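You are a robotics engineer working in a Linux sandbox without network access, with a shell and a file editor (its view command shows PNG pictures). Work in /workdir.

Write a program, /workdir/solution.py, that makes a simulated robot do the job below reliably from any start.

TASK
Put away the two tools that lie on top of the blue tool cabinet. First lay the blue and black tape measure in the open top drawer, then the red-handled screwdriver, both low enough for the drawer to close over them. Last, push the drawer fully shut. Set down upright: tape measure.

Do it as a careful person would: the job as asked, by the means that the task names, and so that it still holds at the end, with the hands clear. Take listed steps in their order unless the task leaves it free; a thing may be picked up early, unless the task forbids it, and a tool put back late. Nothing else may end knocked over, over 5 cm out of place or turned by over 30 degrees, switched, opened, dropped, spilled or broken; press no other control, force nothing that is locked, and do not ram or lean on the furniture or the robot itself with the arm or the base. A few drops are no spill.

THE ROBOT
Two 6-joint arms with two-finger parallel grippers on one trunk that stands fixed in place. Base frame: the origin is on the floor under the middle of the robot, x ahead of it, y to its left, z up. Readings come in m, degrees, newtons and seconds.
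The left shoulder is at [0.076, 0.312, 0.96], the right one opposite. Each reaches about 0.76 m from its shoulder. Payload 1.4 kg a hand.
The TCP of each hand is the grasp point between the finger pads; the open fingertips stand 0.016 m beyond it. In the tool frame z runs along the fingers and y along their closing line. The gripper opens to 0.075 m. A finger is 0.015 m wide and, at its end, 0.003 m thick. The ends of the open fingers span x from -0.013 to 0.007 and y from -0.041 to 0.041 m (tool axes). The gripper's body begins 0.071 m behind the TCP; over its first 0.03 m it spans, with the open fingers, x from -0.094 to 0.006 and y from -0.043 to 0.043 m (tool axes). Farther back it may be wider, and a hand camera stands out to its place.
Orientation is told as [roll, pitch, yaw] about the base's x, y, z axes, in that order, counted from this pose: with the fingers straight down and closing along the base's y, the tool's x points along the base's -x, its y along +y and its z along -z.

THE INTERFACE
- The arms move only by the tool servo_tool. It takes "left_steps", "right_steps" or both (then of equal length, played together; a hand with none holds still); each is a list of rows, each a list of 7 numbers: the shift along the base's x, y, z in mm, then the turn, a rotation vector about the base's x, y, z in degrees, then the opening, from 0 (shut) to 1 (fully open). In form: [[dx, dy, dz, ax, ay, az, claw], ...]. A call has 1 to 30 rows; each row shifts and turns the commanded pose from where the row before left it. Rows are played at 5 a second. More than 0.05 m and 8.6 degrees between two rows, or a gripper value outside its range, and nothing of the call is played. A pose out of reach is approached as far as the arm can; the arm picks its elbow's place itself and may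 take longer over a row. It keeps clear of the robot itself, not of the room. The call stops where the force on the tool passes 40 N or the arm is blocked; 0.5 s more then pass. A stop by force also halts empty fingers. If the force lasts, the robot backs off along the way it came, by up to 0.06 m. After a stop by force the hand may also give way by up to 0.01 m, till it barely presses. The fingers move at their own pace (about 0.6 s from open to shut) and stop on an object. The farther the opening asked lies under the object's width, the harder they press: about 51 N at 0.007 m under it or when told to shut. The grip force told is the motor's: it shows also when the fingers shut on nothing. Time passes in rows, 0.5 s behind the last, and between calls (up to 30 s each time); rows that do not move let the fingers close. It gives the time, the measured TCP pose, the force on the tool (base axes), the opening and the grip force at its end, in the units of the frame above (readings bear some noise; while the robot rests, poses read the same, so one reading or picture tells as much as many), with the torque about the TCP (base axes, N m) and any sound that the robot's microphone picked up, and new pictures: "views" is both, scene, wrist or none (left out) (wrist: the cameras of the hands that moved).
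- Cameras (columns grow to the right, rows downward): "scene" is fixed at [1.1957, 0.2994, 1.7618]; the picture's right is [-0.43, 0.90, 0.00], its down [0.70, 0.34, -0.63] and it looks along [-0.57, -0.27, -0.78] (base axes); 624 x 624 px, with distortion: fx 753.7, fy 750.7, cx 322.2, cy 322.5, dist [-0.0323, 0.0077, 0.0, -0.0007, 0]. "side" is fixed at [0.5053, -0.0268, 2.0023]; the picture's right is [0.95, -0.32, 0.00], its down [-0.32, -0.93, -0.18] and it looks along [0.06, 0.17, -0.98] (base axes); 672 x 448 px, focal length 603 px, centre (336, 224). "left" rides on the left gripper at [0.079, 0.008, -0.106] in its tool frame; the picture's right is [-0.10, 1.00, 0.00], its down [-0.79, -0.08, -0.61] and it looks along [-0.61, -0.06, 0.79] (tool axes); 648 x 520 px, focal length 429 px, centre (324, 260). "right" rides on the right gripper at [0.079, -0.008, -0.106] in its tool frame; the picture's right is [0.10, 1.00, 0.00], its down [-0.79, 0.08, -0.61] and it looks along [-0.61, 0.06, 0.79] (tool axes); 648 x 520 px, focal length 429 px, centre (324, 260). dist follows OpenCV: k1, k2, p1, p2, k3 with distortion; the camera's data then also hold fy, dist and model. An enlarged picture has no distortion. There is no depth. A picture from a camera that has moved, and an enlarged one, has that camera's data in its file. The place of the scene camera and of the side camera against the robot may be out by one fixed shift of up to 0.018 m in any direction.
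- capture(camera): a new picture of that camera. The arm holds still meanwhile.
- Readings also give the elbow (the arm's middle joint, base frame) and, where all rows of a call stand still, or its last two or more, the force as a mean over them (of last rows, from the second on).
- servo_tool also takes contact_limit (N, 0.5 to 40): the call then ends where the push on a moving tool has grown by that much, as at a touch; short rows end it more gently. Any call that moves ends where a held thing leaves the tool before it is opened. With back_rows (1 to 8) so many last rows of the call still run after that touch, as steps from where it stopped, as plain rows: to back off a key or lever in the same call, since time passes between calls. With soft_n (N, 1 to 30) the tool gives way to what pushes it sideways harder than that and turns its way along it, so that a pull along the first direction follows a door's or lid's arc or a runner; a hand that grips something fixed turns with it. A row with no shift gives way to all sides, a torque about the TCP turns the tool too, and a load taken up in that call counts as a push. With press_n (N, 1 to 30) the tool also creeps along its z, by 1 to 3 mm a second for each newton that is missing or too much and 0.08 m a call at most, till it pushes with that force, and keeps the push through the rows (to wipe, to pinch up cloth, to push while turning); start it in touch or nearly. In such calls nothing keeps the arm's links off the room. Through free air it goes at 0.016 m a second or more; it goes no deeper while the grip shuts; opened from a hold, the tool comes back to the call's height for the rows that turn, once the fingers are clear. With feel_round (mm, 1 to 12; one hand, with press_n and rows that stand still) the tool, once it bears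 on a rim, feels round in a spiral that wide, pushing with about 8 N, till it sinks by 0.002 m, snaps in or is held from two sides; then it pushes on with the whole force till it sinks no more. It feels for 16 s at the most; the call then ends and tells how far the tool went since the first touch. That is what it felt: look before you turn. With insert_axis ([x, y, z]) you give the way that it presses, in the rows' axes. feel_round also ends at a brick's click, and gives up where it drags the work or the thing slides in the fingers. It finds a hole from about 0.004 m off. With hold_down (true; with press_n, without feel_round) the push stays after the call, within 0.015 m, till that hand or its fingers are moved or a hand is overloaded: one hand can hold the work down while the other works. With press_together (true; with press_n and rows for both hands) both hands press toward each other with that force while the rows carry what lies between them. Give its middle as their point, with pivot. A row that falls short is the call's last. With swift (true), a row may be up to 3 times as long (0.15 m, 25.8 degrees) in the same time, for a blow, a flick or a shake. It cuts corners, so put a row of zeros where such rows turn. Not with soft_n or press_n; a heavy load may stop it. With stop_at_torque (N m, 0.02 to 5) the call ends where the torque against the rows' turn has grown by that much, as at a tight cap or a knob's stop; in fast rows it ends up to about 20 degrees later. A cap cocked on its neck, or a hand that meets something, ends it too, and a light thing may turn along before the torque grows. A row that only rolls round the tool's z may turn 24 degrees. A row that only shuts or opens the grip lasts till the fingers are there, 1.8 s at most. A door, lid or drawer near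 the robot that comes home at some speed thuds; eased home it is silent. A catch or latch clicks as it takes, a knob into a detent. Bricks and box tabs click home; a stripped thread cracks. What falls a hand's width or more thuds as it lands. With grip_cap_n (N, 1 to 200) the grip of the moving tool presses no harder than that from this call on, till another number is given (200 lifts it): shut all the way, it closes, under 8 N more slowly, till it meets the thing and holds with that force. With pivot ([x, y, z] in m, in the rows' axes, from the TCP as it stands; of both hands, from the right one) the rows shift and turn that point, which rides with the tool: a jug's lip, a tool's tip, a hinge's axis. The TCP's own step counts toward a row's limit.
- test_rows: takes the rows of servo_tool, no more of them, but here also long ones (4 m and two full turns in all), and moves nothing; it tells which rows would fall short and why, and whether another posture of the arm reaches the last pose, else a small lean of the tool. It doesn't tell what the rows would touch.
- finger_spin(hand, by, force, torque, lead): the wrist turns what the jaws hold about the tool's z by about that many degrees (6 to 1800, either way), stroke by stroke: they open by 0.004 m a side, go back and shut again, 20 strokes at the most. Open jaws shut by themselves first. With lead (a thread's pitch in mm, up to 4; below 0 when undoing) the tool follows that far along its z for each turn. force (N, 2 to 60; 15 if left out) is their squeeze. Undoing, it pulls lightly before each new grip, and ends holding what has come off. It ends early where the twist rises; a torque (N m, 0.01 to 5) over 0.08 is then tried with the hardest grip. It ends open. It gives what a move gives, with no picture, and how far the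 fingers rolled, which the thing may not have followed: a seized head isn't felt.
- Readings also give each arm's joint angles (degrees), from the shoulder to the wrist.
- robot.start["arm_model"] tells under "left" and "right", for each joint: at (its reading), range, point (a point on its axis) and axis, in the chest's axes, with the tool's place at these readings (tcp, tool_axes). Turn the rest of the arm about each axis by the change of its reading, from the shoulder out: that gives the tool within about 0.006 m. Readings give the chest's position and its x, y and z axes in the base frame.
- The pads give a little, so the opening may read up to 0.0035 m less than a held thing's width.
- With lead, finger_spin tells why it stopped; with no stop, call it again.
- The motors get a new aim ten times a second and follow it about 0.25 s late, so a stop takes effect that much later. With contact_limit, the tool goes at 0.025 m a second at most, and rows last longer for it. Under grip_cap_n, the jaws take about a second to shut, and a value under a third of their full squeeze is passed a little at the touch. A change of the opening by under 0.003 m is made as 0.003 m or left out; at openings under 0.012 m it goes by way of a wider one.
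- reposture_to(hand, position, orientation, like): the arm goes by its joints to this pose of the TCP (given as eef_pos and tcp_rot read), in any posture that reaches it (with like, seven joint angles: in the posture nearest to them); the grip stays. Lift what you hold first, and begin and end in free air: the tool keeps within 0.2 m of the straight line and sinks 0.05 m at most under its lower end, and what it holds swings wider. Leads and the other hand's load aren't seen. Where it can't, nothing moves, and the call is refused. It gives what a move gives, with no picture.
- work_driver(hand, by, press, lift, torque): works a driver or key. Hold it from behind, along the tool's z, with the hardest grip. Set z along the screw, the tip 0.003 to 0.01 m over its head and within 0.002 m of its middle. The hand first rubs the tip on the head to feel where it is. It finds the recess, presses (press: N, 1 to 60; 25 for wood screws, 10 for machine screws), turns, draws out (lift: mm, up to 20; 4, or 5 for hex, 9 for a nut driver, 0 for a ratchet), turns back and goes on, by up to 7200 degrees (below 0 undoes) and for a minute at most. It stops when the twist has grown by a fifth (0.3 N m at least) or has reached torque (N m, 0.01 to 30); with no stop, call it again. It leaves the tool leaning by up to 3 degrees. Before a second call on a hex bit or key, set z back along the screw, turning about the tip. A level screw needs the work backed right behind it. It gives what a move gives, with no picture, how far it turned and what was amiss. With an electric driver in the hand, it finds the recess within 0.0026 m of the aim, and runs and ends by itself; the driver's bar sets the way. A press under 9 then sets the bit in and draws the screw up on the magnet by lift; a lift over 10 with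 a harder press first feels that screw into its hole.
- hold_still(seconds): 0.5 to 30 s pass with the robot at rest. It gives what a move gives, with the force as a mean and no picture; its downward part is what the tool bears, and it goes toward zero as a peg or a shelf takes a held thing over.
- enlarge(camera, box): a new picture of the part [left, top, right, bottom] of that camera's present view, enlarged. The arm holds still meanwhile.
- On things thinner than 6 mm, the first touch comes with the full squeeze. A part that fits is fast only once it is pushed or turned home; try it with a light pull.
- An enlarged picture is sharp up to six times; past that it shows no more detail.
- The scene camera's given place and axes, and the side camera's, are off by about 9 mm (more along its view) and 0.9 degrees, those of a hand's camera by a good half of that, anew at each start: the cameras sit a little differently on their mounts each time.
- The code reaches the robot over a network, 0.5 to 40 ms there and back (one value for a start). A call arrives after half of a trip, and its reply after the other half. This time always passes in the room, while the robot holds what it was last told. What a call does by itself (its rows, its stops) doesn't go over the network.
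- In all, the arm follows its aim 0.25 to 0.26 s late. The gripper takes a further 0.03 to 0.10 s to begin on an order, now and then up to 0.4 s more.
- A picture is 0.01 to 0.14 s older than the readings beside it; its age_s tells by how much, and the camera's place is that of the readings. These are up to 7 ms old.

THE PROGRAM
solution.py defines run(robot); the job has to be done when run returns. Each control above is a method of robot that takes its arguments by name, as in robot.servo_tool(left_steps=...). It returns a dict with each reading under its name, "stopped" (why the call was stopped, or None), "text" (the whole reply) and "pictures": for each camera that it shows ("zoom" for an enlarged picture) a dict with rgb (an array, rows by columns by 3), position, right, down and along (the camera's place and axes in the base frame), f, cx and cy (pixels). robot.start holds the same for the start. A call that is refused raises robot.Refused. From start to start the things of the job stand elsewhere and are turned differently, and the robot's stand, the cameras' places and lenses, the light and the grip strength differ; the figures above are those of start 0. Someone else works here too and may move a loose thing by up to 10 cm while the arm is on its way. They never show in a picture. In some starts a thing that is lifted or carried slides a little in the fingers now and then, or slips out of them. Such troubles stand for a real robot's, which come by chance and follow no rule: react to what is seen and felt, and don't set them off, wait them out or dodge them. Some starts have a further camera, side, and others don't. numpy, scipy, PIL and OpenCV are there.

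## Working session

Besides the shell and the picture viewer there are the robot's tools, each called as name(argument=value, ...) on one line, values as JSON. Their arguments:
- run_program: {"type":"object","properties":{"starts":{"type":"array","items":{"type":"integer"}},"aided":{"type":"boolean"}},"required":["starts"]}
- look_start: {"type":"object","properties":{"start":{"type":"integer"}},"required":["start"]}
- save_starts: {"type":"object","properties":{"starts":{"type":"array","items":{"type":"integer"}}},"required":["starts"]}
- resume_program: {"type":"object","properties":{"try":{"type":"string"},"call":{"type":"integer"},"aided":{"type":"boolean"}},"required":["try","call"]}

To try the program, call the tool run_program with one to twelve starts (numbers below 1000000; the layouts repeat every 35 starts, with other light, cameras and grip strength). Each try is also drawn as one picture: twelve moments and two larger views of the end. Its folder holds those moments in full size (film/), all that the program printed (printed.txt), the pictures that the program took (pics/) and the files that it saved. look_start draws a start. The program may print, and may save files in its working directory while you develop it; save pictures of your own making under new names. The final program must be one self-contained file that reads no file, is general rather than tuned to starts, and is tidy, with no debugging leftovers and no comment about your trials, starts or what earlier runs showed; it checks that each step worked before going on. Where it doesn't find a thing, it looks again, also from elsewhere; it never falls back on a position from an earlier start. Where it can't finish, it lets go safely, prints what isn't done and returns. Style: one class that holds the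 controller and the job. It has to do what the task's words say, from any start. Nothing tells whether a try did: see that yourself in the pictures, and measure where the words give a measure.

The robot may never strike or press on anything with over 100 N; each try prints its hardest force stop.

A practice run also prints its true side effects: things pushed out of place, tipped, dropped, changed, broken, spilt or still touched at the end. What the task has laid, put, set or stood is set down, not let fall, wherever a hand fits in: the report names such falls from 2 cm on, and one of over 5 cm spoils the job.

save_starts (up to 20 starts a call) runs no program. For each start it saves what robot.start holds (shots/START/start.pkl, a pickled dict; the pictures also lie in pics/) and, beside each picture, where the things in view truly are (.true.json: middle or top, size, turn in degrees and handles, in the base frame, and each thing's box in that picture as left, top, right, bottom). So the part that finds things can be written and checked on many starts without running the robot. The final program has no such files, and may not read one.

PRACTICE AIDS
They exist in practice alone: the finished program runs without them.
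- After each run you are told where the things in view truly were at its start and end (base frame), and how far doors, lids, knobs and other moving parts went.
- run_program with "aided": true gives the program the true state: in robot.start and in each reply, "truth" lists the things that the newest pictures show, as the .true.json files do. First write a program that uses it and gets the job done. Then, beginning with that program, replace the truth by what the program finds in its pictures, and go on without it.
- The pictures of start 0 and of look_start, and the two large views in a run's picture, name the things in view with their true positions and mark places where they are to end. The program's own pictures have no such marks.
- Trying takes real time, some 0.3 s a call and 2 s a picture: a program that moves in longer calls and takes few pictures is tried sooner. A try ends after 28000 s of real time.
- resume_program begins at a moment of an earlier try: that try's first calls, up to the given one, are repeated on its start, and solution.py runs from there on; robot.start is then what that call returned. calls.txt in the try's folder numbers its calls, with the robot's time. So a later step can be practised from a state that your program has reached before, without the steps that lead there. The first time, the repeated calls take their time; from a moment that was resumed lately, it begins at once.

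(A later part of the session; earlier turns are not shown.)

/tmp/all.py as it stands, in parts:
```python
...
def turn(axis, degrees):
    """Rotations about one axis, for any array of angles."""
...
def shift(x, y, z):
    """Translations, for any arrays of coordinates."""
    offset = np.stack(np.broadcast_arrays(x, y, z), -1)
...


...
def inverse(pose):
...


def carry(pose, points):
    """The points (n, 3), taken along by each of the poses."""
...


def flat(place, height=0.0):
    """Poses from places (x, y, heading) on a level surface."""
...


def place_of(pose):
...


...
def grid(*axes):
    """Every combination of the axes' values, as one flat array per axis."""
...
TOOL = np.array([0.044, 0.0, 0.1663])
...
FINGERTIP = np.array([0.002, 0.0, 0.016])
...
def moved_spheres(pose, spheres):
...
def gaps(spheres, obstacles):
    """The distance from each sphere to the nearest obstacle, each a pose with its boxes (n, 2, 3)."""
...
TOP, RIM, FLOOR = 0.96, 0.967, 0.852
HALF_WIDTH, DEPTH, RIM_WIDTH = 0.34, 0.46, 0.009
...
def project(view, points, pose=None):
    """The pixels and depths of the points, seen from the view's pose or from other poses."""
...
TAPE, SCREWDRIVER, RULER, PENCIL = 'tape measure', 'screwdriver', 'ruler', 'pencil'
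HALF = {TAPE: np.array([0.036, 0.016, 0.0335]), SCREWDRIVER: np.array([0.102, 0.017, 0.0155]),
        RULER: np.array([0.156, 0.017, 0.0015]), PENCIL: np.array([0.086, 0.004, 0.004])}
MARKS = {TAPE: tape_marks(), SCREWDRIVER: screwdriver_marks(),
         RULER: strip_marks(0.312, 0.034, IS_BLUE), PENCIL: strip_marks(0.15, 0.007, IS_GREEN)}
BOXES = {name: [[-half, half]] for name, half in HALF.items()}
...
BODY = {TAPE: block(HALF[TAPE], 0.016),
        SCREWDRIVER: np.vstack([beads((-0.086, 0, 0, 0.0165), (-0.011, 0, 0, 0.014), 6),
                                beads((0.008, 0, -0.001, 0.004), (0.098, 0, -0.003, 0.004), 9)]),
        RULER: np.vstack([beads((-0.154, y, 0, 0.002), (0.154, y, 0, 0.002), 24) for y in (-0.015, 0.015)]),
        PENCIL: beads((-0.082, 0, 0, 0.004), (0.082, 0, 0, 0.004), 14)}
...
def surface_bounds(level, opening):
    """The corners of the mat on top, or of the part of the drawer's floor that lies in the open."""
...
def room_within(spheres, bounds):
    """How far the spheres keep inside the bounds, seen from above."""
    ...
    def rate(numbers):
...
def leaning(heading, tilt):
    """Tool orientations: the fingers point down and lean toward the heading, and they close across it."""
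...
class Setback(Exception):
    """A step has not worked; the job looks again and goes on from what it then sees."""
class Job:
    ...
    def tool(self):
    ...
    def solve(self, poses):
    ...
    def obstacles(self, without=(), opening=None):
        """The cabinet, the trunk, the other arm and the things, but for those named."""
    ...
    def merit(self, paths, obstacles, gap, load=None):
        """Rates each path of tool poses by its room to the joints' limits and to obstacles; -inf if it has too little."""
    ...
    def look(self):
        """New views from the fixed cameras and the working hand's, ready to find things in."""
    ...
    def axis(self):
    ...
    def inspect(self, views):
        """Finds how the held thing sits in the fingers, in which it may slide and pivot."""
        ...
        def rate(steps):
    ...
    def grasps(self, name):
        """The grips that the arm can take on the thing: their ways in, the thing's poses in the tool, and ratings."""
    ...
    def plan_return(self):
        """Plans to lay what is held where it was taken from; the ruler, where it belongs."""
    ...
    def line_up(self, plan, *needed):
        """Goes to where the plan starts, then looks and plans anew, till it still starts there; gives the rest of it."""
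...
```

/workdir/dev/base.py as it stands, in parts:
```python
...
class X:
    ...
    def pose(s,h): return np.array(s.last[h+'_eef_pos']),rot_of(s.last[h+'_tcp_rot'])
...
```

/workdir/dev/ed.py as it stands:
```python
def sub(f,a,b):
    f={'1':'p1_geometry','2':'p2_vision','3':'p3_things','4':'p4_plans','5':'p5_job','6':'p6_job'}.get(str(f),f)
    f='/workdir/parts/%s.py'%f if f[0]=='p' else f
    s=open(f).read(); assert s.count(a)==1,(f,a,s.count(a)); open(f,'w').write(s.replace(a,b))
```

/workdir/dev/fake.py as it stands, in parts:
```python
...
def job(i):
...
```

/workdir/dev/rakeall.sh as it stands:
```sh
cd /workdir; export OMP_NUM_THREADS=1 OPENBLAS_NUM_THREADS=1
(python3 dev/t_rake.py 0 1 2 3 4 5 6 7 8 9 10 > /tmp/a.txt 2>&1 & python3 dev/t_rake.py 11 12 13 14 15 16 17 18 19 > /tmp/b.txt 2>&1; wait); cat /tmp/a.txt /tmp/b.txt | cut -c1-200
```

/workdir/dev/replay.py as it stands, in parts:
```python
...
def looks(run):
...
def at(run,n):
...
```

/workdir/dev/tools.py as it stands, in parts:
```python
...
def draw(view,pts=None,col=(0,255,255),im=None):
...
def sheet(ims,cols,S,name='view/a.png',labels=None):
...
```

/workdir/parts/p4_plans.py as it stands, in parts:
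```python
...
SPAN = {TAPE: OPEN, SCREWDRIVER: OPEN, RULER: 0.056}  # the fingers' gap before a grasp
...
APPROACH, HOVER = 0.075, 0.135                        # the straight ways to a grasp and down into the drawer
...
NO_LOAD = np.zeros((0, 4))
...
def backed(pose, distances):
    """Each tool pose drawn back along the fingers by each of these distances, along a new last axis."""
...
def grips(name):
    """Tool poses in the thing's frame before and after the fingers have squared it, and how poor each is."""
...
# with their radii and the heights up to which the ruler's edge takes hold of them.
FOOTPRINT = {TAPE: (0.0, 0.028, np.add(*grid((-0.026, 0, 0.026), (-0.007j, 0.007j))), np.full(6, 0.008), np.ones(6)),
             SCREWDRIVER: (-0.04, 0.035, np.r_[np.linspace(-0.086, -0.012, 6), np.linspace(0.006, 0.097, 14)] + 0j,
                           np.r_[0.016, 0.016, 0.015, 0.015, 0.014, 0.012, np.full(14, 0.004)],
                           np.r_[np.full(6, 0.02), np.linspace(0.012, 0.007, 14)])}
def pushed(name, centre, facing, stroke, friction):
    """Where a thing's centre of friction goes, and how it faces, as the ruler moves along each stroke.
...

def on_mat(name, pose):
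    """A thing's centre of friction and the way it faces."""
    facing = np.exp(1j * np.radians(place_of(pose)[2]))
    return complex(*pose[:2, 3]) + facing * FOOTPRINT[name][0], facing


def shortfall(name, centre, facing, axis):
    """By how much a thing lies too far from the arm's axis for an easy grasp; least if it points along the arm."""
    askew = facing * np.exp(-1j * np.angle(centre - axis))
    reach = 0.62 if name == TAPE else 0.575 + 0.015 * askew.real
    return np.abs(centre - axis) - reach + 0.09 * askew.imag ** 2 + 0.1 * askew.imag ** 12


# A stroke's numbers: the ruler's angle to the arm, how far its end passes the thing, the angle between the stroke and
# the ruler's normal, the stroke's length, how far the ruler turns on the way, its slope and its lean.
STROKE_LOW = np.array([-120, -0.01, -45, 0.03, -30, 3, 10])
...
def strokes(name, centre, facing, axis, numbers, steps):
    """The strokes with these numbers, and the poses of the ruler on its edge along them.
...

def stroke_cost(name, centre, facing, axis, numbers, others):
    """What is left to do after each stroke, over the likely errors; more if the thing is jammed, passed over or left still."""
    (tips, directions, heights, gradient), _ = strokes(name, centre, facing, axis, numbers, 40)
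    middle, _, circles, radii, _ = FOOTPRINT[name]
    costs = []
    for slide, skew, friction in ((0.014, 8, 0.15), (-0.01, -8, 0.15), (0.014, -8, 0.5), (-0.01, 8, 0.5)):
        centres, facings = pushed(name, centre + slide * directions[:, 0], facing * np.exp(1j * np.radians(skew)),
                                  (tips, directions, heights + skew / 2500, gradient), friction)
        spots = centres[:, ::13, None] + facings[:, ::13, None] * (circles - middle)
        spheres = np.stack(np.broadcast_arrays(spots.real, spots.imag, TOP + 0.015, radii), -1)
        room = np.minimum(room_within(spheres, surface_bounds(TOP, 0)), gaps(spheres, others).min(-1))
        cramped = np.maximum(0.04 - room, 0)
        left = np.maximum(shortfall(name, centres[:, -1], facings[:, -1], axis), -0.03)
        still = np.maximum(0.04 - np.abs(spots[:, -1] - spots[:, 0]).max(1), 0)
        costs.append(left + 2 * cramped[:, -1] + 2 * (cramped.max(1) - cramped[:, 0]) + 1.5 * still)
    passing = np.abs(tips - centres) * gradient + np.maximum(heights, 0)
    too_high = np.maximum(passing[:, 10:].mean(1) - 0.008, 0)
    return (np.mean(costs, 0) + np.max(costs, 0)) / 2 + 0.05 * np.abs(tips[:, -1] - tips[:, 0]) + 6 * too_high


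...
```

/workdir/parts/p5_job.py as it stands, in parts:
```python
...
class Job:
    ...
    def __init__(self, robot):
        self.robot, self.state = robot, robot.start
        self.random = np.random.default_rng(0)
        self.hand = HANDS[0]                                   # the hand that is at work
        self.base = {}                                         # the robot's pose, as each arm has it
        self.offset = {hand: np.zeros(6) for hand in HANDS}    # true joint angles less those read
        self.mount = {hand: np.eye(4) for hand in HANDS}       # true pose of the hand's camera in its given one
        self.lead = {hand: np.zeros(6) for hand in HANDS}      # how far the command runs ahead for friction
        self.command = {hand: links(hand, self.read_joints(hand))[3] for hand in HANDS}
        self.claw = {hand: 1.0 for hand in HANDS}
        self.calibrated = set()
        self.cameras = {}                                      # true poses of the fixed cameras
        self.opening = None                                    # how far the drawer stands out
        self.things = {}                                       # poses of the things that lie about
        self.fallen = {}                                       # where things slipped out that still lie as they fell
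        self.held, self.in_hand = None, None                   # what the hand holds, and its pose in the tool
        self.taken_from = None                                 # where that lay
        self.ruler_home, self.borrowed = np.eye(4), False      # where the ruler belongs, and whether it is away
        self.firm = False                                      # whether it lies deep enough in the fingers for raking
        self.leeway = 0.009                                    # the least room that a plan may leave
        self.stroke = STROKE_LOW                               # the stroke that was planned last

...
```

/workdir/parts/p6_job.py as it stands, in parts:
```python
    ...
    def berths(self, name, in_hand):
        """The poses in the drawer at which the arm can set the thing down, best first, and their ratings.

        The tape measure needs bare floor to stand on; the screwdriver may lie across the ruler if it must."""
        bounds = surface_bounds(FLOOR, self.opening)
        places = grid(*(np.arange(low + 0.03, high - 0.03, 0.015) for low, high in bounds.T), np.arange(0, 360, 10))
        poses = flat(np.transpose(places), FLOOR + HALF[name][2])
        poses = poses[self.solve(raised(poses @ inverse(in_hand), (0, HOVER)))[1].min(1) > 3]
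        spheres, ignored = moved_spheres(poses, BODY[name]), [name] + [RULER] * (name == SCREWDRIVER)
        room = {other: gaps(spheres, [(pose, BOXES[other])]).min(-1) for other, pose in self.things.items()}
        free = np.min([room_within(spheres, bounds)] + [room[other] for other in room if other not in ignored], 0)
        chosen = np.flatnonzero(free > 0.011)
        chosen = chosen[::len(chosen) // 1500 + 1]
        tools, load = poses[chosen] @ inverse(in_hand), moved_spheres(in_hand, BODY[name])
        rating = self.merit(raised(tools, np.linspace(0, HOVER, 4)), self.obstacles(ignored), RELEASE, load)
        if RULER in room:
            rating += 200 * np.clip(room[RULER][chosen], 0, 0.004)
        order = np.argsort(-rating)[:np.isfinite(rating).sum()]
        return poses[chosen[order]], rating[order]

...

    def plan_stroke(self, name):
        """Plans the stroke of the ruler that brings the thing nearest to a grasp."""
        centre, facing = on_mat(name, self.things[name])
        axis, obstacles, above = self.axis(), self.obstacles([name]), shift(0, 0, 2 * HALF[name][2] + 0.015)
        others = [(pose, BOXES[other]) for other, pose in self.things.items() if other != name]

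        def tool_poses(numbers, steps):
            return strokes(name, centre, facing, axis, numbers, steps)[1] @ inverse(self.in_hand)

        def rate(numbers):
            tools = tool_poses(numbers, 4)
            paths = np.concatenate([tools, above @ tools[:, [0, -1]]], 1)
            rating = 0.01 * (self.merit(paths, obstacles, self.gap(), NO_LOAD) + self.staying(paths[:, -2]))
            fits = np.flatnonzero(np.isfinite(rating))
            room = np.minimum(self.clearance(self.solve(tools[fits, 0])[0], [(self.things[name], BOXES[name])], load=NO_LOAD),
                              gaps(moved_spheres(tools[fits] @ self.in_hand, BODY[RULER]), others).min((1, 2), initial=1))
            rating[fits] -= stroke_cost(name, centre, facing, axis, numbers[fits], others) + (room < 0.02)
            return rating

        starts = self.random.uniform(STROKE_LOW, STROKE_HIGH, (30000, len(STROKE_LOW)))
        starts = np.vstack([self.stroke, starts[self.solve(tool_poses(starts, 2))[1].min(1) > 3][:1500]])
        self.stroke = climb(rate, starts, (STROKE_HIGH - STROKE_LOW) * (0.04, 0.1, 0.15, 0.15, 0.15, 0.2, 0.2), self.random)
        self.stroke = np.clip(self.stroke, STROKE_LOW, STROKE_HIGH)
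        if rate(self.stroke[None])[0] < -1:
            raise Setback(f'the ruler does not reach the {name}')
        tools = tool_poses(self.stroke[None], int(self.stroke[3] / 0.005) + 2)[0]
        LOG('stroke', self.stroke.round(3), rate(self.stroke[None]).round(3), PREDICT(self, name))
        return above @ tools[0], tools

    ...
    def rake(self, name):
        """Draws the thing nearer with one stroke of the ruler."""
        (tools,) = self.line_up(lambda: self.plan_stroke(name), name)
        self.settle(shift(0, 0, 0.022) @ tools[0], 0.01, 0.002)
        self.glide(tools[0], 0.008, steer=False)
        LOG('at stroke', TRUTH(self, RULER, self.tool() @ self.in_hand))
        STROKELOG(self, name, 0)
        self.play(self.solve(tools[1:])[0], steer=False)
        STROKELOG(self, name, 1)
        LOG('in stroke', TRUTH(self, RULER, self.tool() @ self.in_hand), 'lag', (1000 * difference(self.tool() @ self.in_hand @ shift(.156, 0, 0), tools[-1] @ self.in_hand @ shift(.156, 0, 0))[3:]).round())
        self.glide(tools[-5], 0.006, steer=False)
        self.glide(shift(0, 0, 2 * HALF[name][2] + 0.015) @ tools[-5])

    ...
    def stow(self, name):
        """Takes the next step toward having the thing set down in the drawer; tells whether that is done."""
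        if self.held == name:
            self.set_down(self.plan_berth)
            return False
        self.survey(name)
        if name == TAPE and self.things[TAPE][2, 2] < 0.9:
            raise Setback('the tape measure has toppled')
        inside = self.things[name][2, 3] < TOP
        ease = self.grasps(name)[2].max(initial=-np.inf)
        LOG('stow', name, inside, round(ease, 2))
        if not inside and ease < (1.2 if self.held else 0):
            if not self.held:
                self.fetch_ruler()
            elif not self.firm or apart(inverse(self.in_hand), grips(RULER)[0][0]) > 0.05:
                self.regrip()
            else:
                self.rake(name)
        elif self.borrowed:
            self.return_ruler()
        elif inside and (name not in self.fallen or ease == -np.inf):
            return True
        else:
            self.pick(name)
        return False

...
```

```bash
cd /workdir && python3 - <<'E'
exec(open('dev/ed.py').read())
sub(4,"SCREWDRIVER: (-0.04, 0.035,","SCREWDRIVER: (-0.016, 0.015,")
sub(4,"TAPE: (0.0, 0.028,","TAPE: (0.0, 0.034,")
s=open('parts/p4_plans.py').read()
a=s.index("def on_mat("); b=s.index("# A stroke's numbers")
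s=s[:a]+'''def on_mat(name, pose):
    """A thing's centre of friction and the way it faces."""
    facing = np.exp(1j * np.radians(place_of(pose)[..., 2]))
    return pose[..., 0, 3] + 1j * pose[..., 1, 3] + facing * FOOTPRINT[name][0], facing


def shortfall(centres, facings, goals):
    """How far a thing has to be pushed and turned to lie amid the goals."""
    distances = np.abs(centres[:, None] - goals[0]) + 0.06 * np.abs(np.angle(facings[:, None] / goals[1]))
    return np.sort(distances)[:, :8].mean(1)


'''+s[b:]
open('parts/p4_plans.py','w').write(s)
sub(4,"def stroke_cost(name, centre, facing, axis, numbers, others):","def stroke_cost(name, centre, facing, axis, numbers, goals, others):")
sub(4,"((0.014, 8, 0.15), (-0.01, -8, 0.15), (0.014, -8, 0.5), (-0.01, 8, 0.5))","((0.016, 5, 0.2), (-0.006, -5, 0.2), (0.016, -5, 0.5), (-0.006, 5, 0.5))")
sub(4,"heights + skew / 2500","heights + 0.004 * (skew > 0)")
sub(4,"left = np.maximum(shortfall(name, centres[:, -1], facings[:, -1], axis), -0.03)","left = shortfall(centres[:, -1], facings[:, -1], goals)")
sub(6,"    def plan_stroke(self, name):",'''    def goals(self, name):
        """Random places on the mat at which the thing would be easy to grasp, the nearest first."""
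        spots = self.axis() + self.random.uniform(0.3, 0.7, 300000) * np.exp(2j * np.pi * self.random.random(300000))
        spots = spots[(np.abs(spots.real) < HALF_WIDTH - 0.04) & (np.abs(spots.imag - DEPTH / 2) < DEPTH / 2 - 0.04)]
        poses = flat(np.c_[spots.real, spots.imag, self.random.uniform(0, 360, len(spots))], TOP + HALF[name][2])
        poses = poses[room_within(moved_spheres(poses, BODY[name]), surface_bounds(TOP, 0)) > 0.035]
        tools, _, cost = grips(name)
        poses = self.random.choice(poses, 40000)
        paths = backed(poses @ self.random.choice(tools[cost < 0.9], len(poses)), (0, APPROACH))
        near = np.flatnonzero(self.solve(paths)[1].min(1) > 6)
        centres, facings = on_mat(name, poses[near[:3000]])
        easy = self.merit(paths[near[:3000]], self.obstacles([name]), SPAN[name], NO_LOAD) > 2.2
        if not easy.any():
            raise Setback(f'there is no place from which the {name} could be grasped')
        return centres[easy][:800], facings[easy][:800]

    def plan_stroke(self, name, goals):''')
sub(6,"numbers[fits], others)","numbers[fits], goals, others)")
sub(6,"        (tools,) = self.line_up(lambda: self.plan_stroke(name), name)\n","        goals = self.goals(name)\n        (tools,) = self.line_up(lambda: self.plan_stroke(name, goals), name)\n        self.raked[name] += 1\n")
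sub(5,"        self.stroke = STROKE_LOW ","        self.raked = {TAPE: 0, SCREWDRIVER: 0}                 # how many strokes each thing has had\n        self.stroke = STROKE_LOW ")
sub(6,"ease < (1.2 if self.held else 0):","ease < (1.2 if self.held else 0) - 0.2 * max(self.raked[name] - 4, 0):")
E
cat > dev/t_rake.py <<'E'
exec(open('dev/fake.py').read())
import time,sys
V='-v' in sys.argv; R='-r' in sys.argv
rng=np.random.default_rng(int(sys.argv[1]))
for i in [int(a) for a in sys.argv[1:] if a[0]!='-']:
    j=job(i); ax=j.axis(); j.in_hand=inverse(grips(RULER)[0][0])
    if R:
        while 1:
            for n in (TAPE,SCREWDRIVER): j.things[n]=flat([rng.uniform(-.26,.26),rng.uniform(.07,.3),rng.uniform(0,360)],TOP+HALF[n][2])
            sp=moved_spheres(j.things[SCREWDRIVER],BODY[SCREWDRIVER])
            if room_within(sp,surface_bounds(TOP,0))>.02 and gaps(sp,[(j.things[TAPE],BOXES[TAPE])]).min()>.04 and max(abs(complex(*j.things[n][:2,3])-ax) for n in (TAPE,SCREWDRIVER))<.96: break
    del j.things[RULER]; j.held=RULER; j.state=dict(j.state); j.state[j.hand+'_finger_gap']=.033
    for name in (TAPE,SCREWDRIVER):
        line=[]; t0=time.time()
        for k in range(14):
            r=j.grasps(name)[2].max(initial=-9); c,f=on_mat(name,j.things[name])
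            line.append('%.0f/%.0f'%(100*abs(c-ax),np.degrees(np.angle(f/(c-ax))))+V*('@(%.2f,%.2f)'%(c.real,c.imag)))
            if r>(0 if k==0 else 1.2)-.2*max(k-4,0): line.append('OK %.1f'%r); break
            try: G=j.goals(name); j.plan_stroke(name,G); n=j.stroke
            except Setback as e: line.append("NO STROKE"); break
            st,_=strokes(name,c,f,ax,n[None],50); st=(st[0]+st[1]*rng.normal(-.004,.005),st[1],st[2]+rng.uniform(0,.005),st[3])
            cs,fs=pushed(name,c+complex(*rng.normal(0,.003,2)),f*np.exp(1j*rng.normal(0,.04)),st,rng.uniform(.2,.55)); c,f=cs[0,-1],fs[0,-1]
            if V: line.append('[%d: %.0f o%.0f s%.0f L%.0f t%.0f sl%.0f]'%(len(G[0]),n[0],n[1]*100,n[2],n[3]*100,n[4],n[5]))
            m=c-f*FOOTPRINT[name][0]; j.things[name]=flat([m.real,m.imag,np.degrees(np.angle(f))],TOP+HALF[name][2])
        if k or 'NO' in line[-1]: print(i,name[:2],*line,'%.0fs'%((time.time()-t0)/max(k,1)),flush=True)
        del j.things[name]
E
sed -i 's/11 12 13 14 15 16 17 18 19 >/11 12 13 14 15 16 17 18 19 "$@" >/; s/8 9 10 >/8 9 10 "$@" >/' dev/rakeall.sh; time bash dev/rakeall.sh
```

```text
0 sc 75/-15 69/12 61/-0 OK 2.1 2s
2 ta 72/10 61/-18 OK 1.6 1s
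3 sc 60/180 55/-144 OK 1.4 2s
4 sc 61/-118 50/-127 OK 2.0 2s
5 sc 68/11 60/12 OK 1.9 1s
8 ta 74/-157 62/-138 57/-157 OK 2.0 1s
8 sc 95/100 92/24 84/28 74/30 63/41 OK 1.5 1s
9 sc 78/107 73/36 62/23 OK 1.8 2s
10 ta 68/-76 57/-154 OK 2.0 1s
10 sc 84/-96 81/-37 70/-38 62/-39 OK 1.5 1s
11 ta 75/123 65/21 61/23 OK 1.7 1s
11 sc 94/-88 92/-75 92/22 82/22 72/46 61/55 61/20 OK 2.0 1s
12 ta 74/-42 63/-0 OK 1.6 1s
12 sc 83/14 74/25 64/26 63/7 OK 1.4 1s
13 sc 74/-166 70/166 63/107 58/8 OK 2.2 2s
14 sc 75/-24 71/7 63/17 OK 1.7 2s
15 ta 68/-129 56/-152 OK 2.0 1s
15 sc 93/12 85/27 76/32 67/-7 59/-31 OK 2.0 1s
16 sc 72/-78 61/-9 OK 2.1 2s
17 ta 76/-131 64/-152 59/-171 OK 2.0 1s
17 sc 86/-31 82/21 72/43 62/25 OK 1.7 1s
18 sc 68/-11 64/4 OK 1.7 2s
19 sc 73/-97 66/-25 62/13 OK 2.0 2s
real	0m43.412s
user	1m8.194s
sys	0m1.344s
```

```bash
cd /workdir && export OMP_NUM_THREADS=1 OPENBLAS_NUM_THREADS=1; (python3 dev/t_rake.py 8 8 8 8 8 8 8 8 8 8 8 8 8 8 8 8 5 5 5 5 5 5 5 5 -r > /tmp/a.txt 2>&1 & python3 dev/t_rake.py 0 0 0 0 0 0 0 1 1 1 1 1 1 1 2 2 2 2 2 2 2 3 3 3 3 3 3 3 5 5 5 5 -r > /tmp/b.txt 2>&1; wait); cat /tmp/a.txt /tmp/b.txt | wc -l; cat /tmp/a.txt /tmp/b.txt | awk 'NF>10 || !/OK/' | cut -c1-200
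```

```text
81
8 ta 87/-71 81/-46 77/-33 74/-53 74/-51 74/-54 71/-38 70/-27 67/25 67/36 67/39 67/40 67/38 67/40 1s
8 sc 97/-133 94/145 96/93 96/6 96/-13 96/34 96/-26 95/14 96/-13 95/35 94/24 92/-0 84/-12 78/10 1s
8 sc 96/-95 95/-91 97/-70 97/13 96/13 96/-14 95/27 95/-25 94/12 93/20 86/1 78/-16 72/42 60/43 OK 1.8 1s
8 ta 88/113 81/-160 81/172 81/159 81/158 82/158 82/158 82/157 82/158 82/157 82/159 82/157 82/160 83/159 1s
8 ta 75/49 64/143 64/150 64/151 64/153 61/146 OK 1.6 1s
8 ta 94/-35 90/9 90/24 90/22 91/21 91/20 91/21 90/28 90/29 89/30 NO STROKE 1s
8 ta 90/-92 84/169 78/-175 78/-143 78/-149 79/-145 78/-150 78/-156 78/-154 78/-161 77/-150 77/-149 77/-151 77/-144 1s
8 sc 87/-84 85/-79 86/9 77/26 74/-30 64/-50 58/-50 OK 1.6 2s
8 ta 78/92 71/135 71/136 71/135 70/135 70/131 70/130 70/133 70/135 70/132 70/132 69/135 69/133 69/133 1s
5 ta 86/-62 78/-134 71/-143 69/-113 69/-114 63/-59 62/-49 62/-44 OK 0.8 1s
5 sc 92/98 91/-32 81/-31 77/-1 69/13 60/20 OK 2.1 2s
5 sc 94/-126 95/-102 95/-106 95/-88 95/-91 95/-87 96/-43 95/18 92/15 86/-34 75/-19 69/7 62/17 OK 1.9 1s
5 ta 76/138 72/157 73/-170 72/-153 72/-156 72/-155 72/-157 72/-155 72/-152 73/-151 72/-157 73/-161 73/-157 72/-151 2s
5 sc 90/152 87/-123 81/-115 73/-93 65/-29 62/11 OK 1.7 2s
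0 ta 82/-88 75/-171 67/-151 66/-127 65/-126 65/-128 64/-116 64/-105 NO STROKE 2s
2 sc 88/104 84/92 80/111 78/23 68/34 67/8 61/-12 OK 2.1 2s
2 ta 84/-164 83/169 85/152 85/173 85/170 85/140 NO STROKE 2s
2 ta 71/93 67/50 66/63 66/68 65/47 64/71 64/69 64/70 64/68 63/67 63/71 63/66 63/65 63/64 2s
5 ta 96/135 94/-174 86/168 78/-160 76/-174 64/-180 OK 1.4 1s
```

```bash
cd /workdir && export OMP_NUM_THREADS=1 OPENBLAS_NUM_THREADS=1; cat > /tmp/t.py <<'E'
exec(open('dev/fake.py').read())
for i in range(20):
    j=job(i); a=j.axis(); print(i,'(%.2f %.2f)'%(a.real,a.imag),*['(%.2f %.2f %4.0f) r%.2f'%(*place_of(j.things[n]),abs(complex(*j.things[n][:2,3])-a)) for n in (TAPE,SCREWDRIVER)])
E
python3 /tmp/t.py | sort -k2,3
```

```text
1 (-0.49 -0.11) (-0.20 0.14  117) r0.39 (-0.10 0.31   12) r0.58
13 (-0.49 -0.11) (-0.29 0.17 -165) r0.35 (0.07 0.34 -128) r0.73
16 (-0.54 -0.13) (-0.25 0.29   -7) r0.51 (0.06 0.27  -43) r0.72
3 (-0.54 -0.13) (-0.23 0.08  151) r0.38 (-0.02 0.13 -153) r0.59
6 (-0.54 -0.13) (-0.25 0.15   95) r0.40 (-0.14 0.17  -59) r0.50
4 (-0.59 0.12) (-0.15 0.09 -176) r0.44 (0.00 0.26 -103) r0.61
7 (-0.59 0.12) (-0.15 0.19  -67) r0.45 (0.06 0.19    4) r0.65
9 (-0.59 0.12) (-0.16 0.05 -159) r0.44 (0.18 0.15  108) r0.78
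0 (-0.59 0.17) (-0.10 0.11  145) r0.49 (0.17 0.12  -18) r0.76
10 (-0.62 -0.33) (-0.09 0.09  -38) r0.68 (-0.02 0.26  -50) r0.84
11 (-0.62 -0.33) (-0.05 0.17  164) r0.75 (0.20 0.14  -58) r0.94
12 (-0.62 -0.33) (-0.12 0.22    6) r0.74 (0.04 0.20   52) r0.84
15 (-0.62 -0.33) (-0.09 0.09  -91) r0.68 (0.20 0.14   41) r0.94
17 (-0.62 -0.33) (-0.09 0.21  -86) r0.76 (0.12 0.15    2) r0.88
8 (-0.62 -0.33) (-0.05 0.15 -117) r0.74 (0.20 0.14  129) r0.94
14 (-0.67 -0.18) (-0.21 0.08   90) r0.53 (0.05 0.09   -3) r0.77
18 (-0.67 -0.18) (-0.29 0.14   -7) r0.49 (-0.02 0.07   10) r0.69
19 (-0.67 -0.18) (-0.20 0.19   25) r0.60 (-0.05 0.21  -64) r0.73
5 (-0.67 -0.18) (-0.28 0.11  -73) r0.49 (-0.07 0.18   41) r0.70
2 (0.54 -0.13) (-0.09 0.21  161) r0.72 (0.16 0.20  -89) r0.51
```

```bash
cd /workdir && python3 - <<'E'
exec(open('dev/ed.py').read())
sub(6,"for other, pose in self.things.items() if other != name]\n\n        def tool_poses","for other, pose in self.things.items()\n                  if other != name and (other != SCREWDRIVER or self.raked[TAPE] < 3)]\n\n        def tool_poses")
sub('dev/t_rake.py',"flat([rng.uniform(-.26,.26),rng.uniform(.07,.3),rng.uniform(0,360)],TOP+HALF[n][2])","flat([*(P[n]+rng.uniform(-.06,.06,2)),rng.uniform(0,360)],TOP+HALF[n][2])")
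sub('dev/t_rake.py',"        while 1:\n","        P={n:j.things[n][:2,3] for n in j.things}\n        while 1:\n")
sub('dev/t_rake.py',"if room_within(sp,surface_bounds(TOP,0))>.02 and","if room_within(np.vstack([sp,moved_spheres(j.things[TAPE],BODY[TAPE])]),surface_bounds(TOP,0))>.012 and")
sub('dev/t_rake.py',"j.plan_stroke(name,G); n=j.stroke","j.plan_stroke(name,G); n=j.stroke; j.raked[name]+=1")
sub('dev/t_rake.py',"        if k or 'NO'","        if 'OK' not in line[-1] or k>7: print('  from',[place_of(P0[n]).round(3).tolist() for n in P0])\n        if k or 'NO'")
sub('dev/t_rake.py',"    del j.things[RULER];","    P0={n:j.things[n] for n in (TAPE,SCREWDRIVER)}\n    del j.things[RULER];")
E
export OMP_NUM_THREADS=1 OPENBLAS_NUM_THREADS=1; A=$(seq 0 19); (python3 dev/t_rake.py 2 2 2 2 $A $A $A -r > /tmp/a.txt 2>&1 & python3 dev/t_rake.py 8 2 2 $A $A $A  -r > /tmp/b.txt 2>&1; wait); cat /tmp/a.txt /tmp/b.txt | wc -l; cat /tmp/a.txt /tmp/b.txt | awk 'NF>12 || !/OK/' | cut -c1-200
```

```text
148
15 sc 95/-179 95/-152 95/110 95/132 97/97 97/118 98/138 98/99 NO STROKE 1s
11 sc 93/-109 93/-111 93/134 97/84 97/86 97/85 97/83 98/110 NO STROKE 1s
  from [[-0.096, 0.14, 60.346], [0.18, 0.185, -137.755]]
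15 sc 96/-171 97/100 95/104 94/149 91/-125 94/-94 94/-10 92/38 84/36 73/37 61/38 OK 1.6 1s
```

```bash
cd /workdir && cat /tmp/a.txt /tmp/b.txt | grep -c " sc "; cat /tmp/a.txt /tmp/b.txt | grep "STROKE" | cut -c1-200; cat /tmp/a.txt /tmp/b.txt | awk '{print $2, NF-6}' | sort | uniq -c | tr '\n' ';'; sed -i "s/NO STROKE/FAILED/; s/'NO' in line/'FAIL' in line/" dev/t_rake.py
```

```text
98
15 sc 95/-179 95/-152 95/110 95/132 97/97 97/118 98/138 98/99 NO STROKE 1s
11 sc 93/-109 93/-111 93/134 97/84 97/86 97/85 97/83 98/110 NO STROKE 1s
11 sc 97/167 97/107 97/130 97/148 98/103 NO STROKE 1s
      1 [[-0.096, 1;     15 sc 1;      1 sc 10;     40 sc 2;     17 sc 3;     14 sc 4;      9 sc 5;      2 sc 7;     32 ta 1;     15 ta 2;      2 ta 4;
```

```bash
cd /workdir && python3 - <<'E'
exec(open('dev/ed.py').read())
sub(4,"left = shortfall(centres[:, -1], facings[:, -1], goals)","left = shortfall(centres[:, -1], facings[:, -1], goals) + 4 * np.maximum(np.abs(centres[:, -1] - axis) - 0.88, 0)")
sub(6,"rating[fits] -= stroke_cost(name, centre, facing, axis, numbers[fits], goals, others) + (room < 0.02)","rating[fits] -= stroke_cost(name, centre, facing, axis, numbers[fits], goals, others) + 9 * (room < 0.02)")
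sub(6,"if rate(self.stroke[None])[0] < -1:","if rate(self.stroke[None])[0] < -9:")
sub('dev/t_rake.py',"    P0={","    if '-f' in sys.argv:\n        j.things[SCREWDRIVER]=flat([.205,.145,i0+np.degrees(np.angle(.2+.14j-ax))],TOP+HALF[SCREWDRIVER][2]); j.things[TAPE]=flat([-.2,-.1,0],FLOOR+.033)\n    P0={")
sub('dev/t_rake.py',"    j=job(i);","    i0=i; j=job(8 if '-f' in sys.argv else i);")
E
export OMP_NUM_THREADS=1 OPENBLAS_NUM_THREADS=1; (python3 dev/t_rake.py $(seq 0 20 170) -f > /tmp/a.txt 2>&1 & python3 dev/t_rake.py $(seq 180 20 350)  -f > /tmp/b.txt 2>&1; wait); cat /tmp/a.txt /tmp/b.txt | grep -v from | cut -c1-200
```

```text
0 sc 93/-0 87/35 77/21 67/35 61/7 OK 1.7 1s
20 sc 93/20 84/42 73/19 64/29 OK 1.8 1s
40 sc 94/41 88/37 77/27 67/35 61/18 OK 2.1 1s
60 sc 94/61 91/34 82/30 72/31 61/19 OK 2.0 1s
80 sc 95/81 94/32 85/33 74/33 64/1 OK 1.4 1s
100 sc 95/101 95/82 95/15 88/12 79/29 69/50 63/6 OK 1.5 1s
120 sc 96/121 95/148 89/-128 84/-120 74/-100 67/-94 59/-42 OK 1.6 1s
140 sc 96/141 97/98 96/90 96/48 97/-1 96/53 96/9 95/-49 95/40 92/26 90/-49 82/-32 77/26 67/40 1s
160 sc 97/160 97/111 97/108 97/97 96/49 96/10 94/25 89/13 80/26 70/45 61/42 OK 1.4 1s
180 sc 97/180 97/111 96/133 95/146 91/132 90/-144 82/-123 75/-18 70/33 60/32 OK 2.0 1s
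200 sc 97/-160 97/117 97/140 98/103 FAILED 1s
220 sc 96/-141 94/-144 88/-123 82/-122 74/-103 67/-39 62/-20 OK 1.7 1s
240 sc 96/-121 95/-162 89/-130 80/-109 70/-97 62/-41 OK 1.1 1s
260 sc 95/-101 94/-59 92/24 84/29 74/33 63/51 63/-4 OK 1.8 1s
280 sc 95/-81 95/-49 95/-14 90/35 79/35 68/44 62/50 OK 1.1 1s
300 sc 94/-61 93/23 84/28 74/33 64/19 60/-25 OK 2.1 1s
320 sc 94/-41 91/29 81/24 72/28 63/21 60/-23 OK 2.1 1s
340 sc 94/-20 88/36 79/22 69/31 62/15 OK 1.8 1s
```

```bash
cd /workdir && export OMP_NUM_THREADS=1 OPENBLAS_NUM_THREADS=1; cat > /tmp/t.py <<'E'
exec(open('dev/fake.py').read())
j=job(8); ax=j.axis(); del j.things[RULER]; j.held=RULER; j.state=dict(j.state); j.state['left_finger_gap']=.033; j.things={}
u=(.2+.14j-ax)/abs(.2+.14j-ax)
for tilt,spot in ((45,.024),(45,.016),(52,.016),(60,.016)):
    ih=inverse(shift(spot-.156,0,-.0015-.012)@leaning(0,tilt)@shift(*-FINGERTIP)); out=[]
    for ang in (-60,-45,-30,-15,15,30,45,60):
        r,sl,le=grid(np.arange(.9,1.08,.004),np.arange(3,11,1.),np.arange(10,31,5.)); side=np.sign(ang); t=ax+u*r
        R=shift(t.real,t.imag,TOP)@turn(Z,np.angle(u,deg=True)+ang)@turn(Y,sl)@turn(X,-side*(90-le))@shift(-.156,-side*.017,0)
        T=(R@inverse(ih))[:,None]; T=np.concatenate([T,shift(0,0,.046)@T],1)
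        m=j.merit(T,j.obstacles(),.033,NO_LOAD); k=np.where(np.isfinite(m),r,0).argmax(); out.append('%d:%.3f(%d,%d)'%(ang,r[k],sl[k],le[k]))
    print(tilt,spot,*out)
for i in (0,1,2,3,5,8):
    j=job(i); home=j.things.pop(RULER); j.held=RULER; j.state=dict(j.state); j.state[j.hand+'_finger_gap']=.033; j.ruler_home=home; o=[]
    for tilt in (45,50,55,60):
        j.in_hand=inverse(shift(.016-.156,0,-.0015-.012)@leaning(0,tilt)@shift(*-FINGERTIP))
        try: q=j.plan_return()[1]; o.append(place_of(inverse(home)@q).round(3))
        except Setback: o.append('no')
    print(i,*o)
E
python3 /tmp/t.py
```

```text
45 0.024 -60:0.900(3,10) -45:0.928(5,10) -30:0.980(5,10) -15:0.980(6,10) 15:0.984(5,10) 30:0.984(3,10) 45:0.932(3,10) 60:0.900(3,10)
45 0.016 -60:0.900(3,10) -45:0.932(5,10) -30:0.984(5,10) -15:0.988(6,10) 15:0.992(5,10) 30:0.992(3,10) 45:0.936(3,10) 60:0.900(3,10)
52 0.016 -60:0.900(3,10) -45:0.928(5,10) -30:0.992(5,10) -15:1.008(4,15) 15:1.008(4,15) 30:1.000(3,10) 45:0.936(3,10) 60:0.900(3,10)
60 0.016 -60:0.900(3,10) -45:0.920(5,10) -30:1.000(5,10) -15:1.024(4,15) 15:1.024(4,15) 30:1.004(3,10) 45:0.928(3,10) 60:0.900(3,10)
0 [ 0.007  0.    -3.   ] [0.007 0.    0.   ] [ 0.014  0.    -3.   ] [ 0.014 -0.014 -9.   ]
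1 [0. 0. 3.] [0.007 0.    0.   ] no no
2 [-0.  0. -3.] no no no
3 [0. 0. 0.] [0.007 0.    0.   ] [ 0.007 -0.014  0.   ] no
5 [0. 0. 0.] [0.007 0.    0.   ] [ 0.014  0.    -3.   ] [ 0.014 -0.014 -9.   ]
8 [0. 0. 0.] [0.007 0.    0.   ] [ 0.014  0.    -3.   ] [ 0.014 -0.014 -9.   ]
```

```bash
cd /workdir && export OMP_NUM_THREADS=1 OPENBLAS_NUM_THREADS=1; cat > /tmp/t.py <<'E'
exec(open('dev/fake.py').read())
j=job(8); ax=j.axis(); del j.things[RULER]; j.held=RULER; j.state=dict(j.state); j.state['left_finger_gap']=.033; j.things={}
u=(.2+.14j-ax)/abs(.2+.14j-ax)
for tilt,spot in ((45,.024),):
    ih=inverse(shift(spot-.156,0,-.0015-.012)@leaning(0,tilt)@shift(*-FINGERTIP)); out=[]
    for ang in (-45,-30,-15,15,30,45):
        r,sl,le=grid(np.arange(.9,1.08,.004),np.arange(0,11,1.),np.arange(-20,31,5.)); side=np.sign(ang); t=ax+u*r
        R=shift(t.real,t.imag,TOP)@turn(Z,np.angle(u,deg=True)+ang)@turn(Y,sl)@turn(X,-side*(90-le))@shift(-.156,-side*.017,0)
        T=(R@inverse(ih))[:,None]; T=np.concatenate([T,shift(0,0,.046)@T],1)
        m=j.merit(T,j.obstacles(),.033,NO_LOAD); k=np.where(np.isfinite(m),r,0).argmax(); q,mg=j.solve(T); k2=np.where(mg.min(1)>3,r,0).argmax()
        print('%d:%.3f(%d,%d)'%(ang,r[k],sl[k],le[k]),q[k,0].round(),mg[k].round(),T[k,0,:3,3].round(3),round(abs(complex(*T[k,0,:2,3])-ax),3),'| IK only %.3f(%d,%d)'%(r[k2],sl[k2],le[k2]),q[k2,0].round())
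print(TOOL,grips(RULER)[0][0].round(3))
E
python3 /tmp/t.py
```

```text
-45:0.940(7,0) [ -1.  68.  41. -15.  74. -96.] [9. 4.] [-0.086  0.217  1.013] 0.762 | IK only 0.956(0,-10) [ -1.  83.  32. -33.  74. -95.]
-30:0.988(7,0) [  9.  68.  43. -16.  99. -94.] [9. 5.] [-0.055  0.165  1.013] 0.749 | IK only 1.004(0,-15) [   9.   85.   32.  -38.   98. -102.]
-15:0.988(8,0) [ 20.  66.  44. -13. 124. -92.] [10.  5.] [-0.044  0.089  1.018] 0.71 | IK only 1.008(0,-15) [  19.   85.   33.  -40.  122. -108.]
15:0.988(8,0) [ 11.  66.  44. -13.  56.  92.] [10.  5.] [ 0.031 -0.044  1.018] 0.71 | IK only 1.008(0,-15) [ 11.  85.  33. -40.  58. 108.]
30:1.004(4,-15) [ 22.  80.  35. -33.  83. 105.] [6. 5.] [ 0.1   -0.084  0.997] 0.76 | IK only 1.004(0,-15) [ 21.  85.  32. -38.  82. 102.]
45:0.956(0,-10) [ 31.  83.  32. -33. 106.  95.] [4. 4.] [ 0.13  -0.14   0.977] 0.773 | IK only 0.956(0,-10) [ 31.  83.  32. -33. 106.  95.]
[0.044  0.     0.1663] [[-0.707  0.     0.707 -0.142]
 [ 0.     1.     0.     0.   ]
 [-0.707  0.    -0.707 -0.001]
 [ 0.     0.     0.     1.   ]]
```

```bash
cd /workdir && python3 dev/show.py 019_start2 1 225 262 | cut -c1-170; python3 dev/show.py 019_start10 0 172 222 | cut -c1-170;  python3 dev/show.py 019_start10 0 244 300 | cut -c1-170; grep -h "^touch" runs/019*/log.txt | awk '{printf "%.0f/%.0f ", 1000*$2, 1000*$4}'; echo; grep -h -B1 "^  sink" runs/019_start16/log.txt | grep sink | awk '{printf "%.0f:%.0f ", 1000*$2, 1000*$3}'
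```

```text
runs/019_start2
230 spot tape True 818 0.89 [0.215 -0.215 162.528 0.852 0 0] TRUE [0.216 -0.214 0.886] yaw 167 tilt 1 f0.8520 | e [-1 -1 -1] yaw -4
230 stow tape True 2.56
230 stow sd False 1.52
240 spot sd True 2053 0.68 [0.122 0.295 -93.16 0.96 0 0] TRUE [0.122 0.29 0.975] yaw -93 tilt 0 f0.9600 | e [0 5 1] yaw -0
240 SETBACK the sd cannot be grasped where it lies
240 stow sd False -inf
259 touch -0.0003 lag 0.0081 [-2.5 0.6]
260 picked ruler TRUE [-0.079 -0.12 0.854] yaw 12 tilt 0 f0.8520 | e [-7 3 4] yaw 0
runs/019_start10
 play 9 tcp [-0.052 -0.1965 0.9582] err [7.3 -1.4 32.4] F [-0.2, 0.6, 1.3] gap 0.0 173s stopped in row 9 (left hand): the held thing left the tool
173 SETBACK the tape has slipped out of the fingers
173 spot tape True 623 0.78 [-0.046 -0.196 176.172 0.852 0 -0]  e [4 2 -0] yaw -2
173 stow tape True 2.16
188 picked tape TRUE [-0.051 -0.197 0.886] yaw 178 tilt 0 f0.8520 | e [3 2 -4] yaw 0
193 inspect 355 [-0.83 1.32] [1.7 -19.2 -2.3 19 0.7 -10.2] TRUE [-0.103 -0.196 0.999] yaw -169 tilt 2 f0.9640 | e [-19 1 16] yaw -0
215 touch 0.0199 lag 0.0113 [5.6 2.4]
221 spot tape True 200 0.62 [-0.225 -0.07 -171.061 0.852 0 0]  e [-2 0 -0] yaw 6
221 stow tape True 1.55
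221 stow sd False -inf
runs/019_start10
244 stow sd False -inf
250 spot sd False 1087 0.47 [-0.028 0.266 -47.088 0.96 0 0]  e [-7 6 0] yaw 3
262 touch -0.0019 lag 0.0092 [3.8 5.8]
267 spot ruler True 4959 0.67 [-0.29 0.091 91.86 0.96 1.6 0]  e [0 4 -2] yaw 1
267 spot sd True 1554 0.67 [-0.022 0.262 -49.224 0.96 0 0]  e [-1 1 0] yaw 1
278 picked ruler TRUE [-0.291 0.087 0.968] yaw 90 tilt 2 f0.9600 | e [-5 1 -1] yaw 1
 play 2 tcp [-0.2934 -0.0537 1.0288] err [-1.4 -0.1 -0.2] F [-0.1, -0.1, -0.5] gap 0.0 281s stopped in row 2 (left hand): the held thing left the tool
281 SETBACK the ruler has slipped out of the fingers
281 spot ruler True 3895 0.67 [-0.293 0.081 -91.124 0.958 -1.511 -13.073]  e [-1 1 -0] yaw -2
281 stow sd False -inf
281 spot ruler True 3858 0.67 [-0.293 0.083 89.365 0.958 1.41 12.012]  e [0 3 -1] yaw -2
295 picked ruler TRUE [-0.293 0.08 0.968] yaw 92 tilt 3 f0.9600 | e [-1 2 -4] yaw -1
297 stow sd False -inf
297 stroke [-35.911 0.031 25.626 0.15 22.165 10 10] [-0.21] predict (-0.010 0.251 35) (-0.013 0.252 36)
-1/10 4/12 5/11 -0/10 -9/11 4/10 1/10 1/9 -3/9 1/12 20/11 1/9 -2/9 1/11 7/12 -0/12 -2/10 -1/9 6/12 -0/8 -2/8 0/10 -4/12 -7/13 -0/8 -5/11 -1/10 -4/10 0/9 -3/11 -0/11 -11/11 -0/8 -3/9 -0/10 -1/9 -4/8 -4/12 -4/13 -5/8 -4/9 -1/11 -3/12 
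30:2 25:0 20:1 15:2 10:2 5:2 -0:1 -5:2 -10:3 -15:8 -20:13 12:0 7:0 2:0 -3:4 -8:8 29:0 24:0 19:1 14:2 9:1 4:1 -1:0 -6:4 -11:8 -16:11 29:-1 24:-0 19:0 14:0 9:-1 4:-1 -1:1 -6:6 -11:10 31:-5 26:-0 21:-0 16:-1 11:-1 6:-2 1:-2 -4:2 -9:6 -14:10 
```

```bash
cd /workdir && export OMP_NUM_THREADS=1 OPENBLAS_NUM_THREADS=1; grep -h -B4 "^inspect" runs/019_start*/log.txt | grep -c looknr; cat > dev/t_inspect.py <<'E'
exec(open('dev/replay.py').read())
import sys
def LOG(*a): pass
ims=[]; lab=[]
for run in sys.argv[1:]:
    d,L=looks(run)
    for n,(k,st,T0) in enumerate(L):
        if st['held']!=TAPE: continue
        j=at(run,n); V=j.look(); nominal=j.tool()@j.in_hand; j.inspect(V); est=j.tool()@j.in_hand
        line=[l for l in open(d+'/log.txt').read().split('looknr %d\n'%n)[1].split('\n') if l.startswith('inspect')][0]
        true=np.array([float(x) for x in line.split('TRUE [')[1].split(']')[0].split()])
        print(run,n,'nominal err',(1000*(nominal[:3,3]-true)).round(),'est err',(1000*(est[:3,3]-true)).round(),'tilt %.0f'%np.degrees(np.arccos(est[2,2])),line.split('yaw')[1].split('foot')[0])
        pts=carry(est,MARKS[TAPE][MARKS[TAPE][:,7]>0][:,:3])
        for v in (V[0],V[-1]):
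            im=draw(v,pts); c=project(v,est[None,:3,3])[0][0].astype(int); r=50 if v is V[0] else 230
            ims.append(cv2.getRectSubPix(im,(2*r,2*r),(float(c[0]),float(c[1])))); lab.append(run[4:]+' %d'%n)
sheet(ims[:18],6,260,labels=lab)
E
python3 dev/t_inspect.py 019_start10 019_start0 019_start12 019_start2 019_start16 019_start8
```

```text
227
019_start10 14 nominal err [1. 1. 6.] est err [14.  4.  4.] tilt 9  179 tilt 2 
019_start10 17 nominal err [ 0.  3. 20.] est err [-19.   0.  16.] tilt 19  -169 tilt 2 
019_start10 18 nominal err [-13.  -4.  19.] est err [-14.  -5.  17.] tilt 4  -149 tilt 17 
019_start10 19 nominal err [-16.   1.  16.] est err [-14.   1.  14.] tilt 1  -179 tilt 12 
019_start0 2 nominal err [ 0.  2. 27.] est err [ 2.  3. -1.] tilt 7  179 tilt 3 
019_start0 3 nominal err [ 3.  5. -1.] est err [12. 11. -1.] tilt 6  -153 tilt 11 
019_start12 17 nominal err [ 1. -1. 16.] est err [11.  7. 11.] tilt 11  9 tilt 2 
019_start12 18 nominal err [10.  6. 12.] est err [-12.   2.   0.] tilt 2  1 tilt 14 
019_start2 16 nominal err [-5.  2.  3.] est err [ 1.  9. -2.] tilt 20  -131 tilt 2 
019_start2 17 nominal err [ 4. -0. -7.] est err [  0.   1. -10.] tilt 18  149 tilt 20 
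019_start2 18 nominal err [ 1.  1. -8.] est err [ -0.   2. -13.] tilt 2  158 tilt 3 
019_start16 2 nominal err [ 2.  4. -1.] est err [ 3.  2. -7.] tilt 1  19 tilt 1 
019_start16 3 nominal err [ 2. -1. -7.] est err [ 2. -1. -7.] tilt 0  -11 tilt 2 
019_start8 16 nominal err [-3.  2. -0.] est err [ 1.  4. -4.] tilt 3  179 tilt 1 
```

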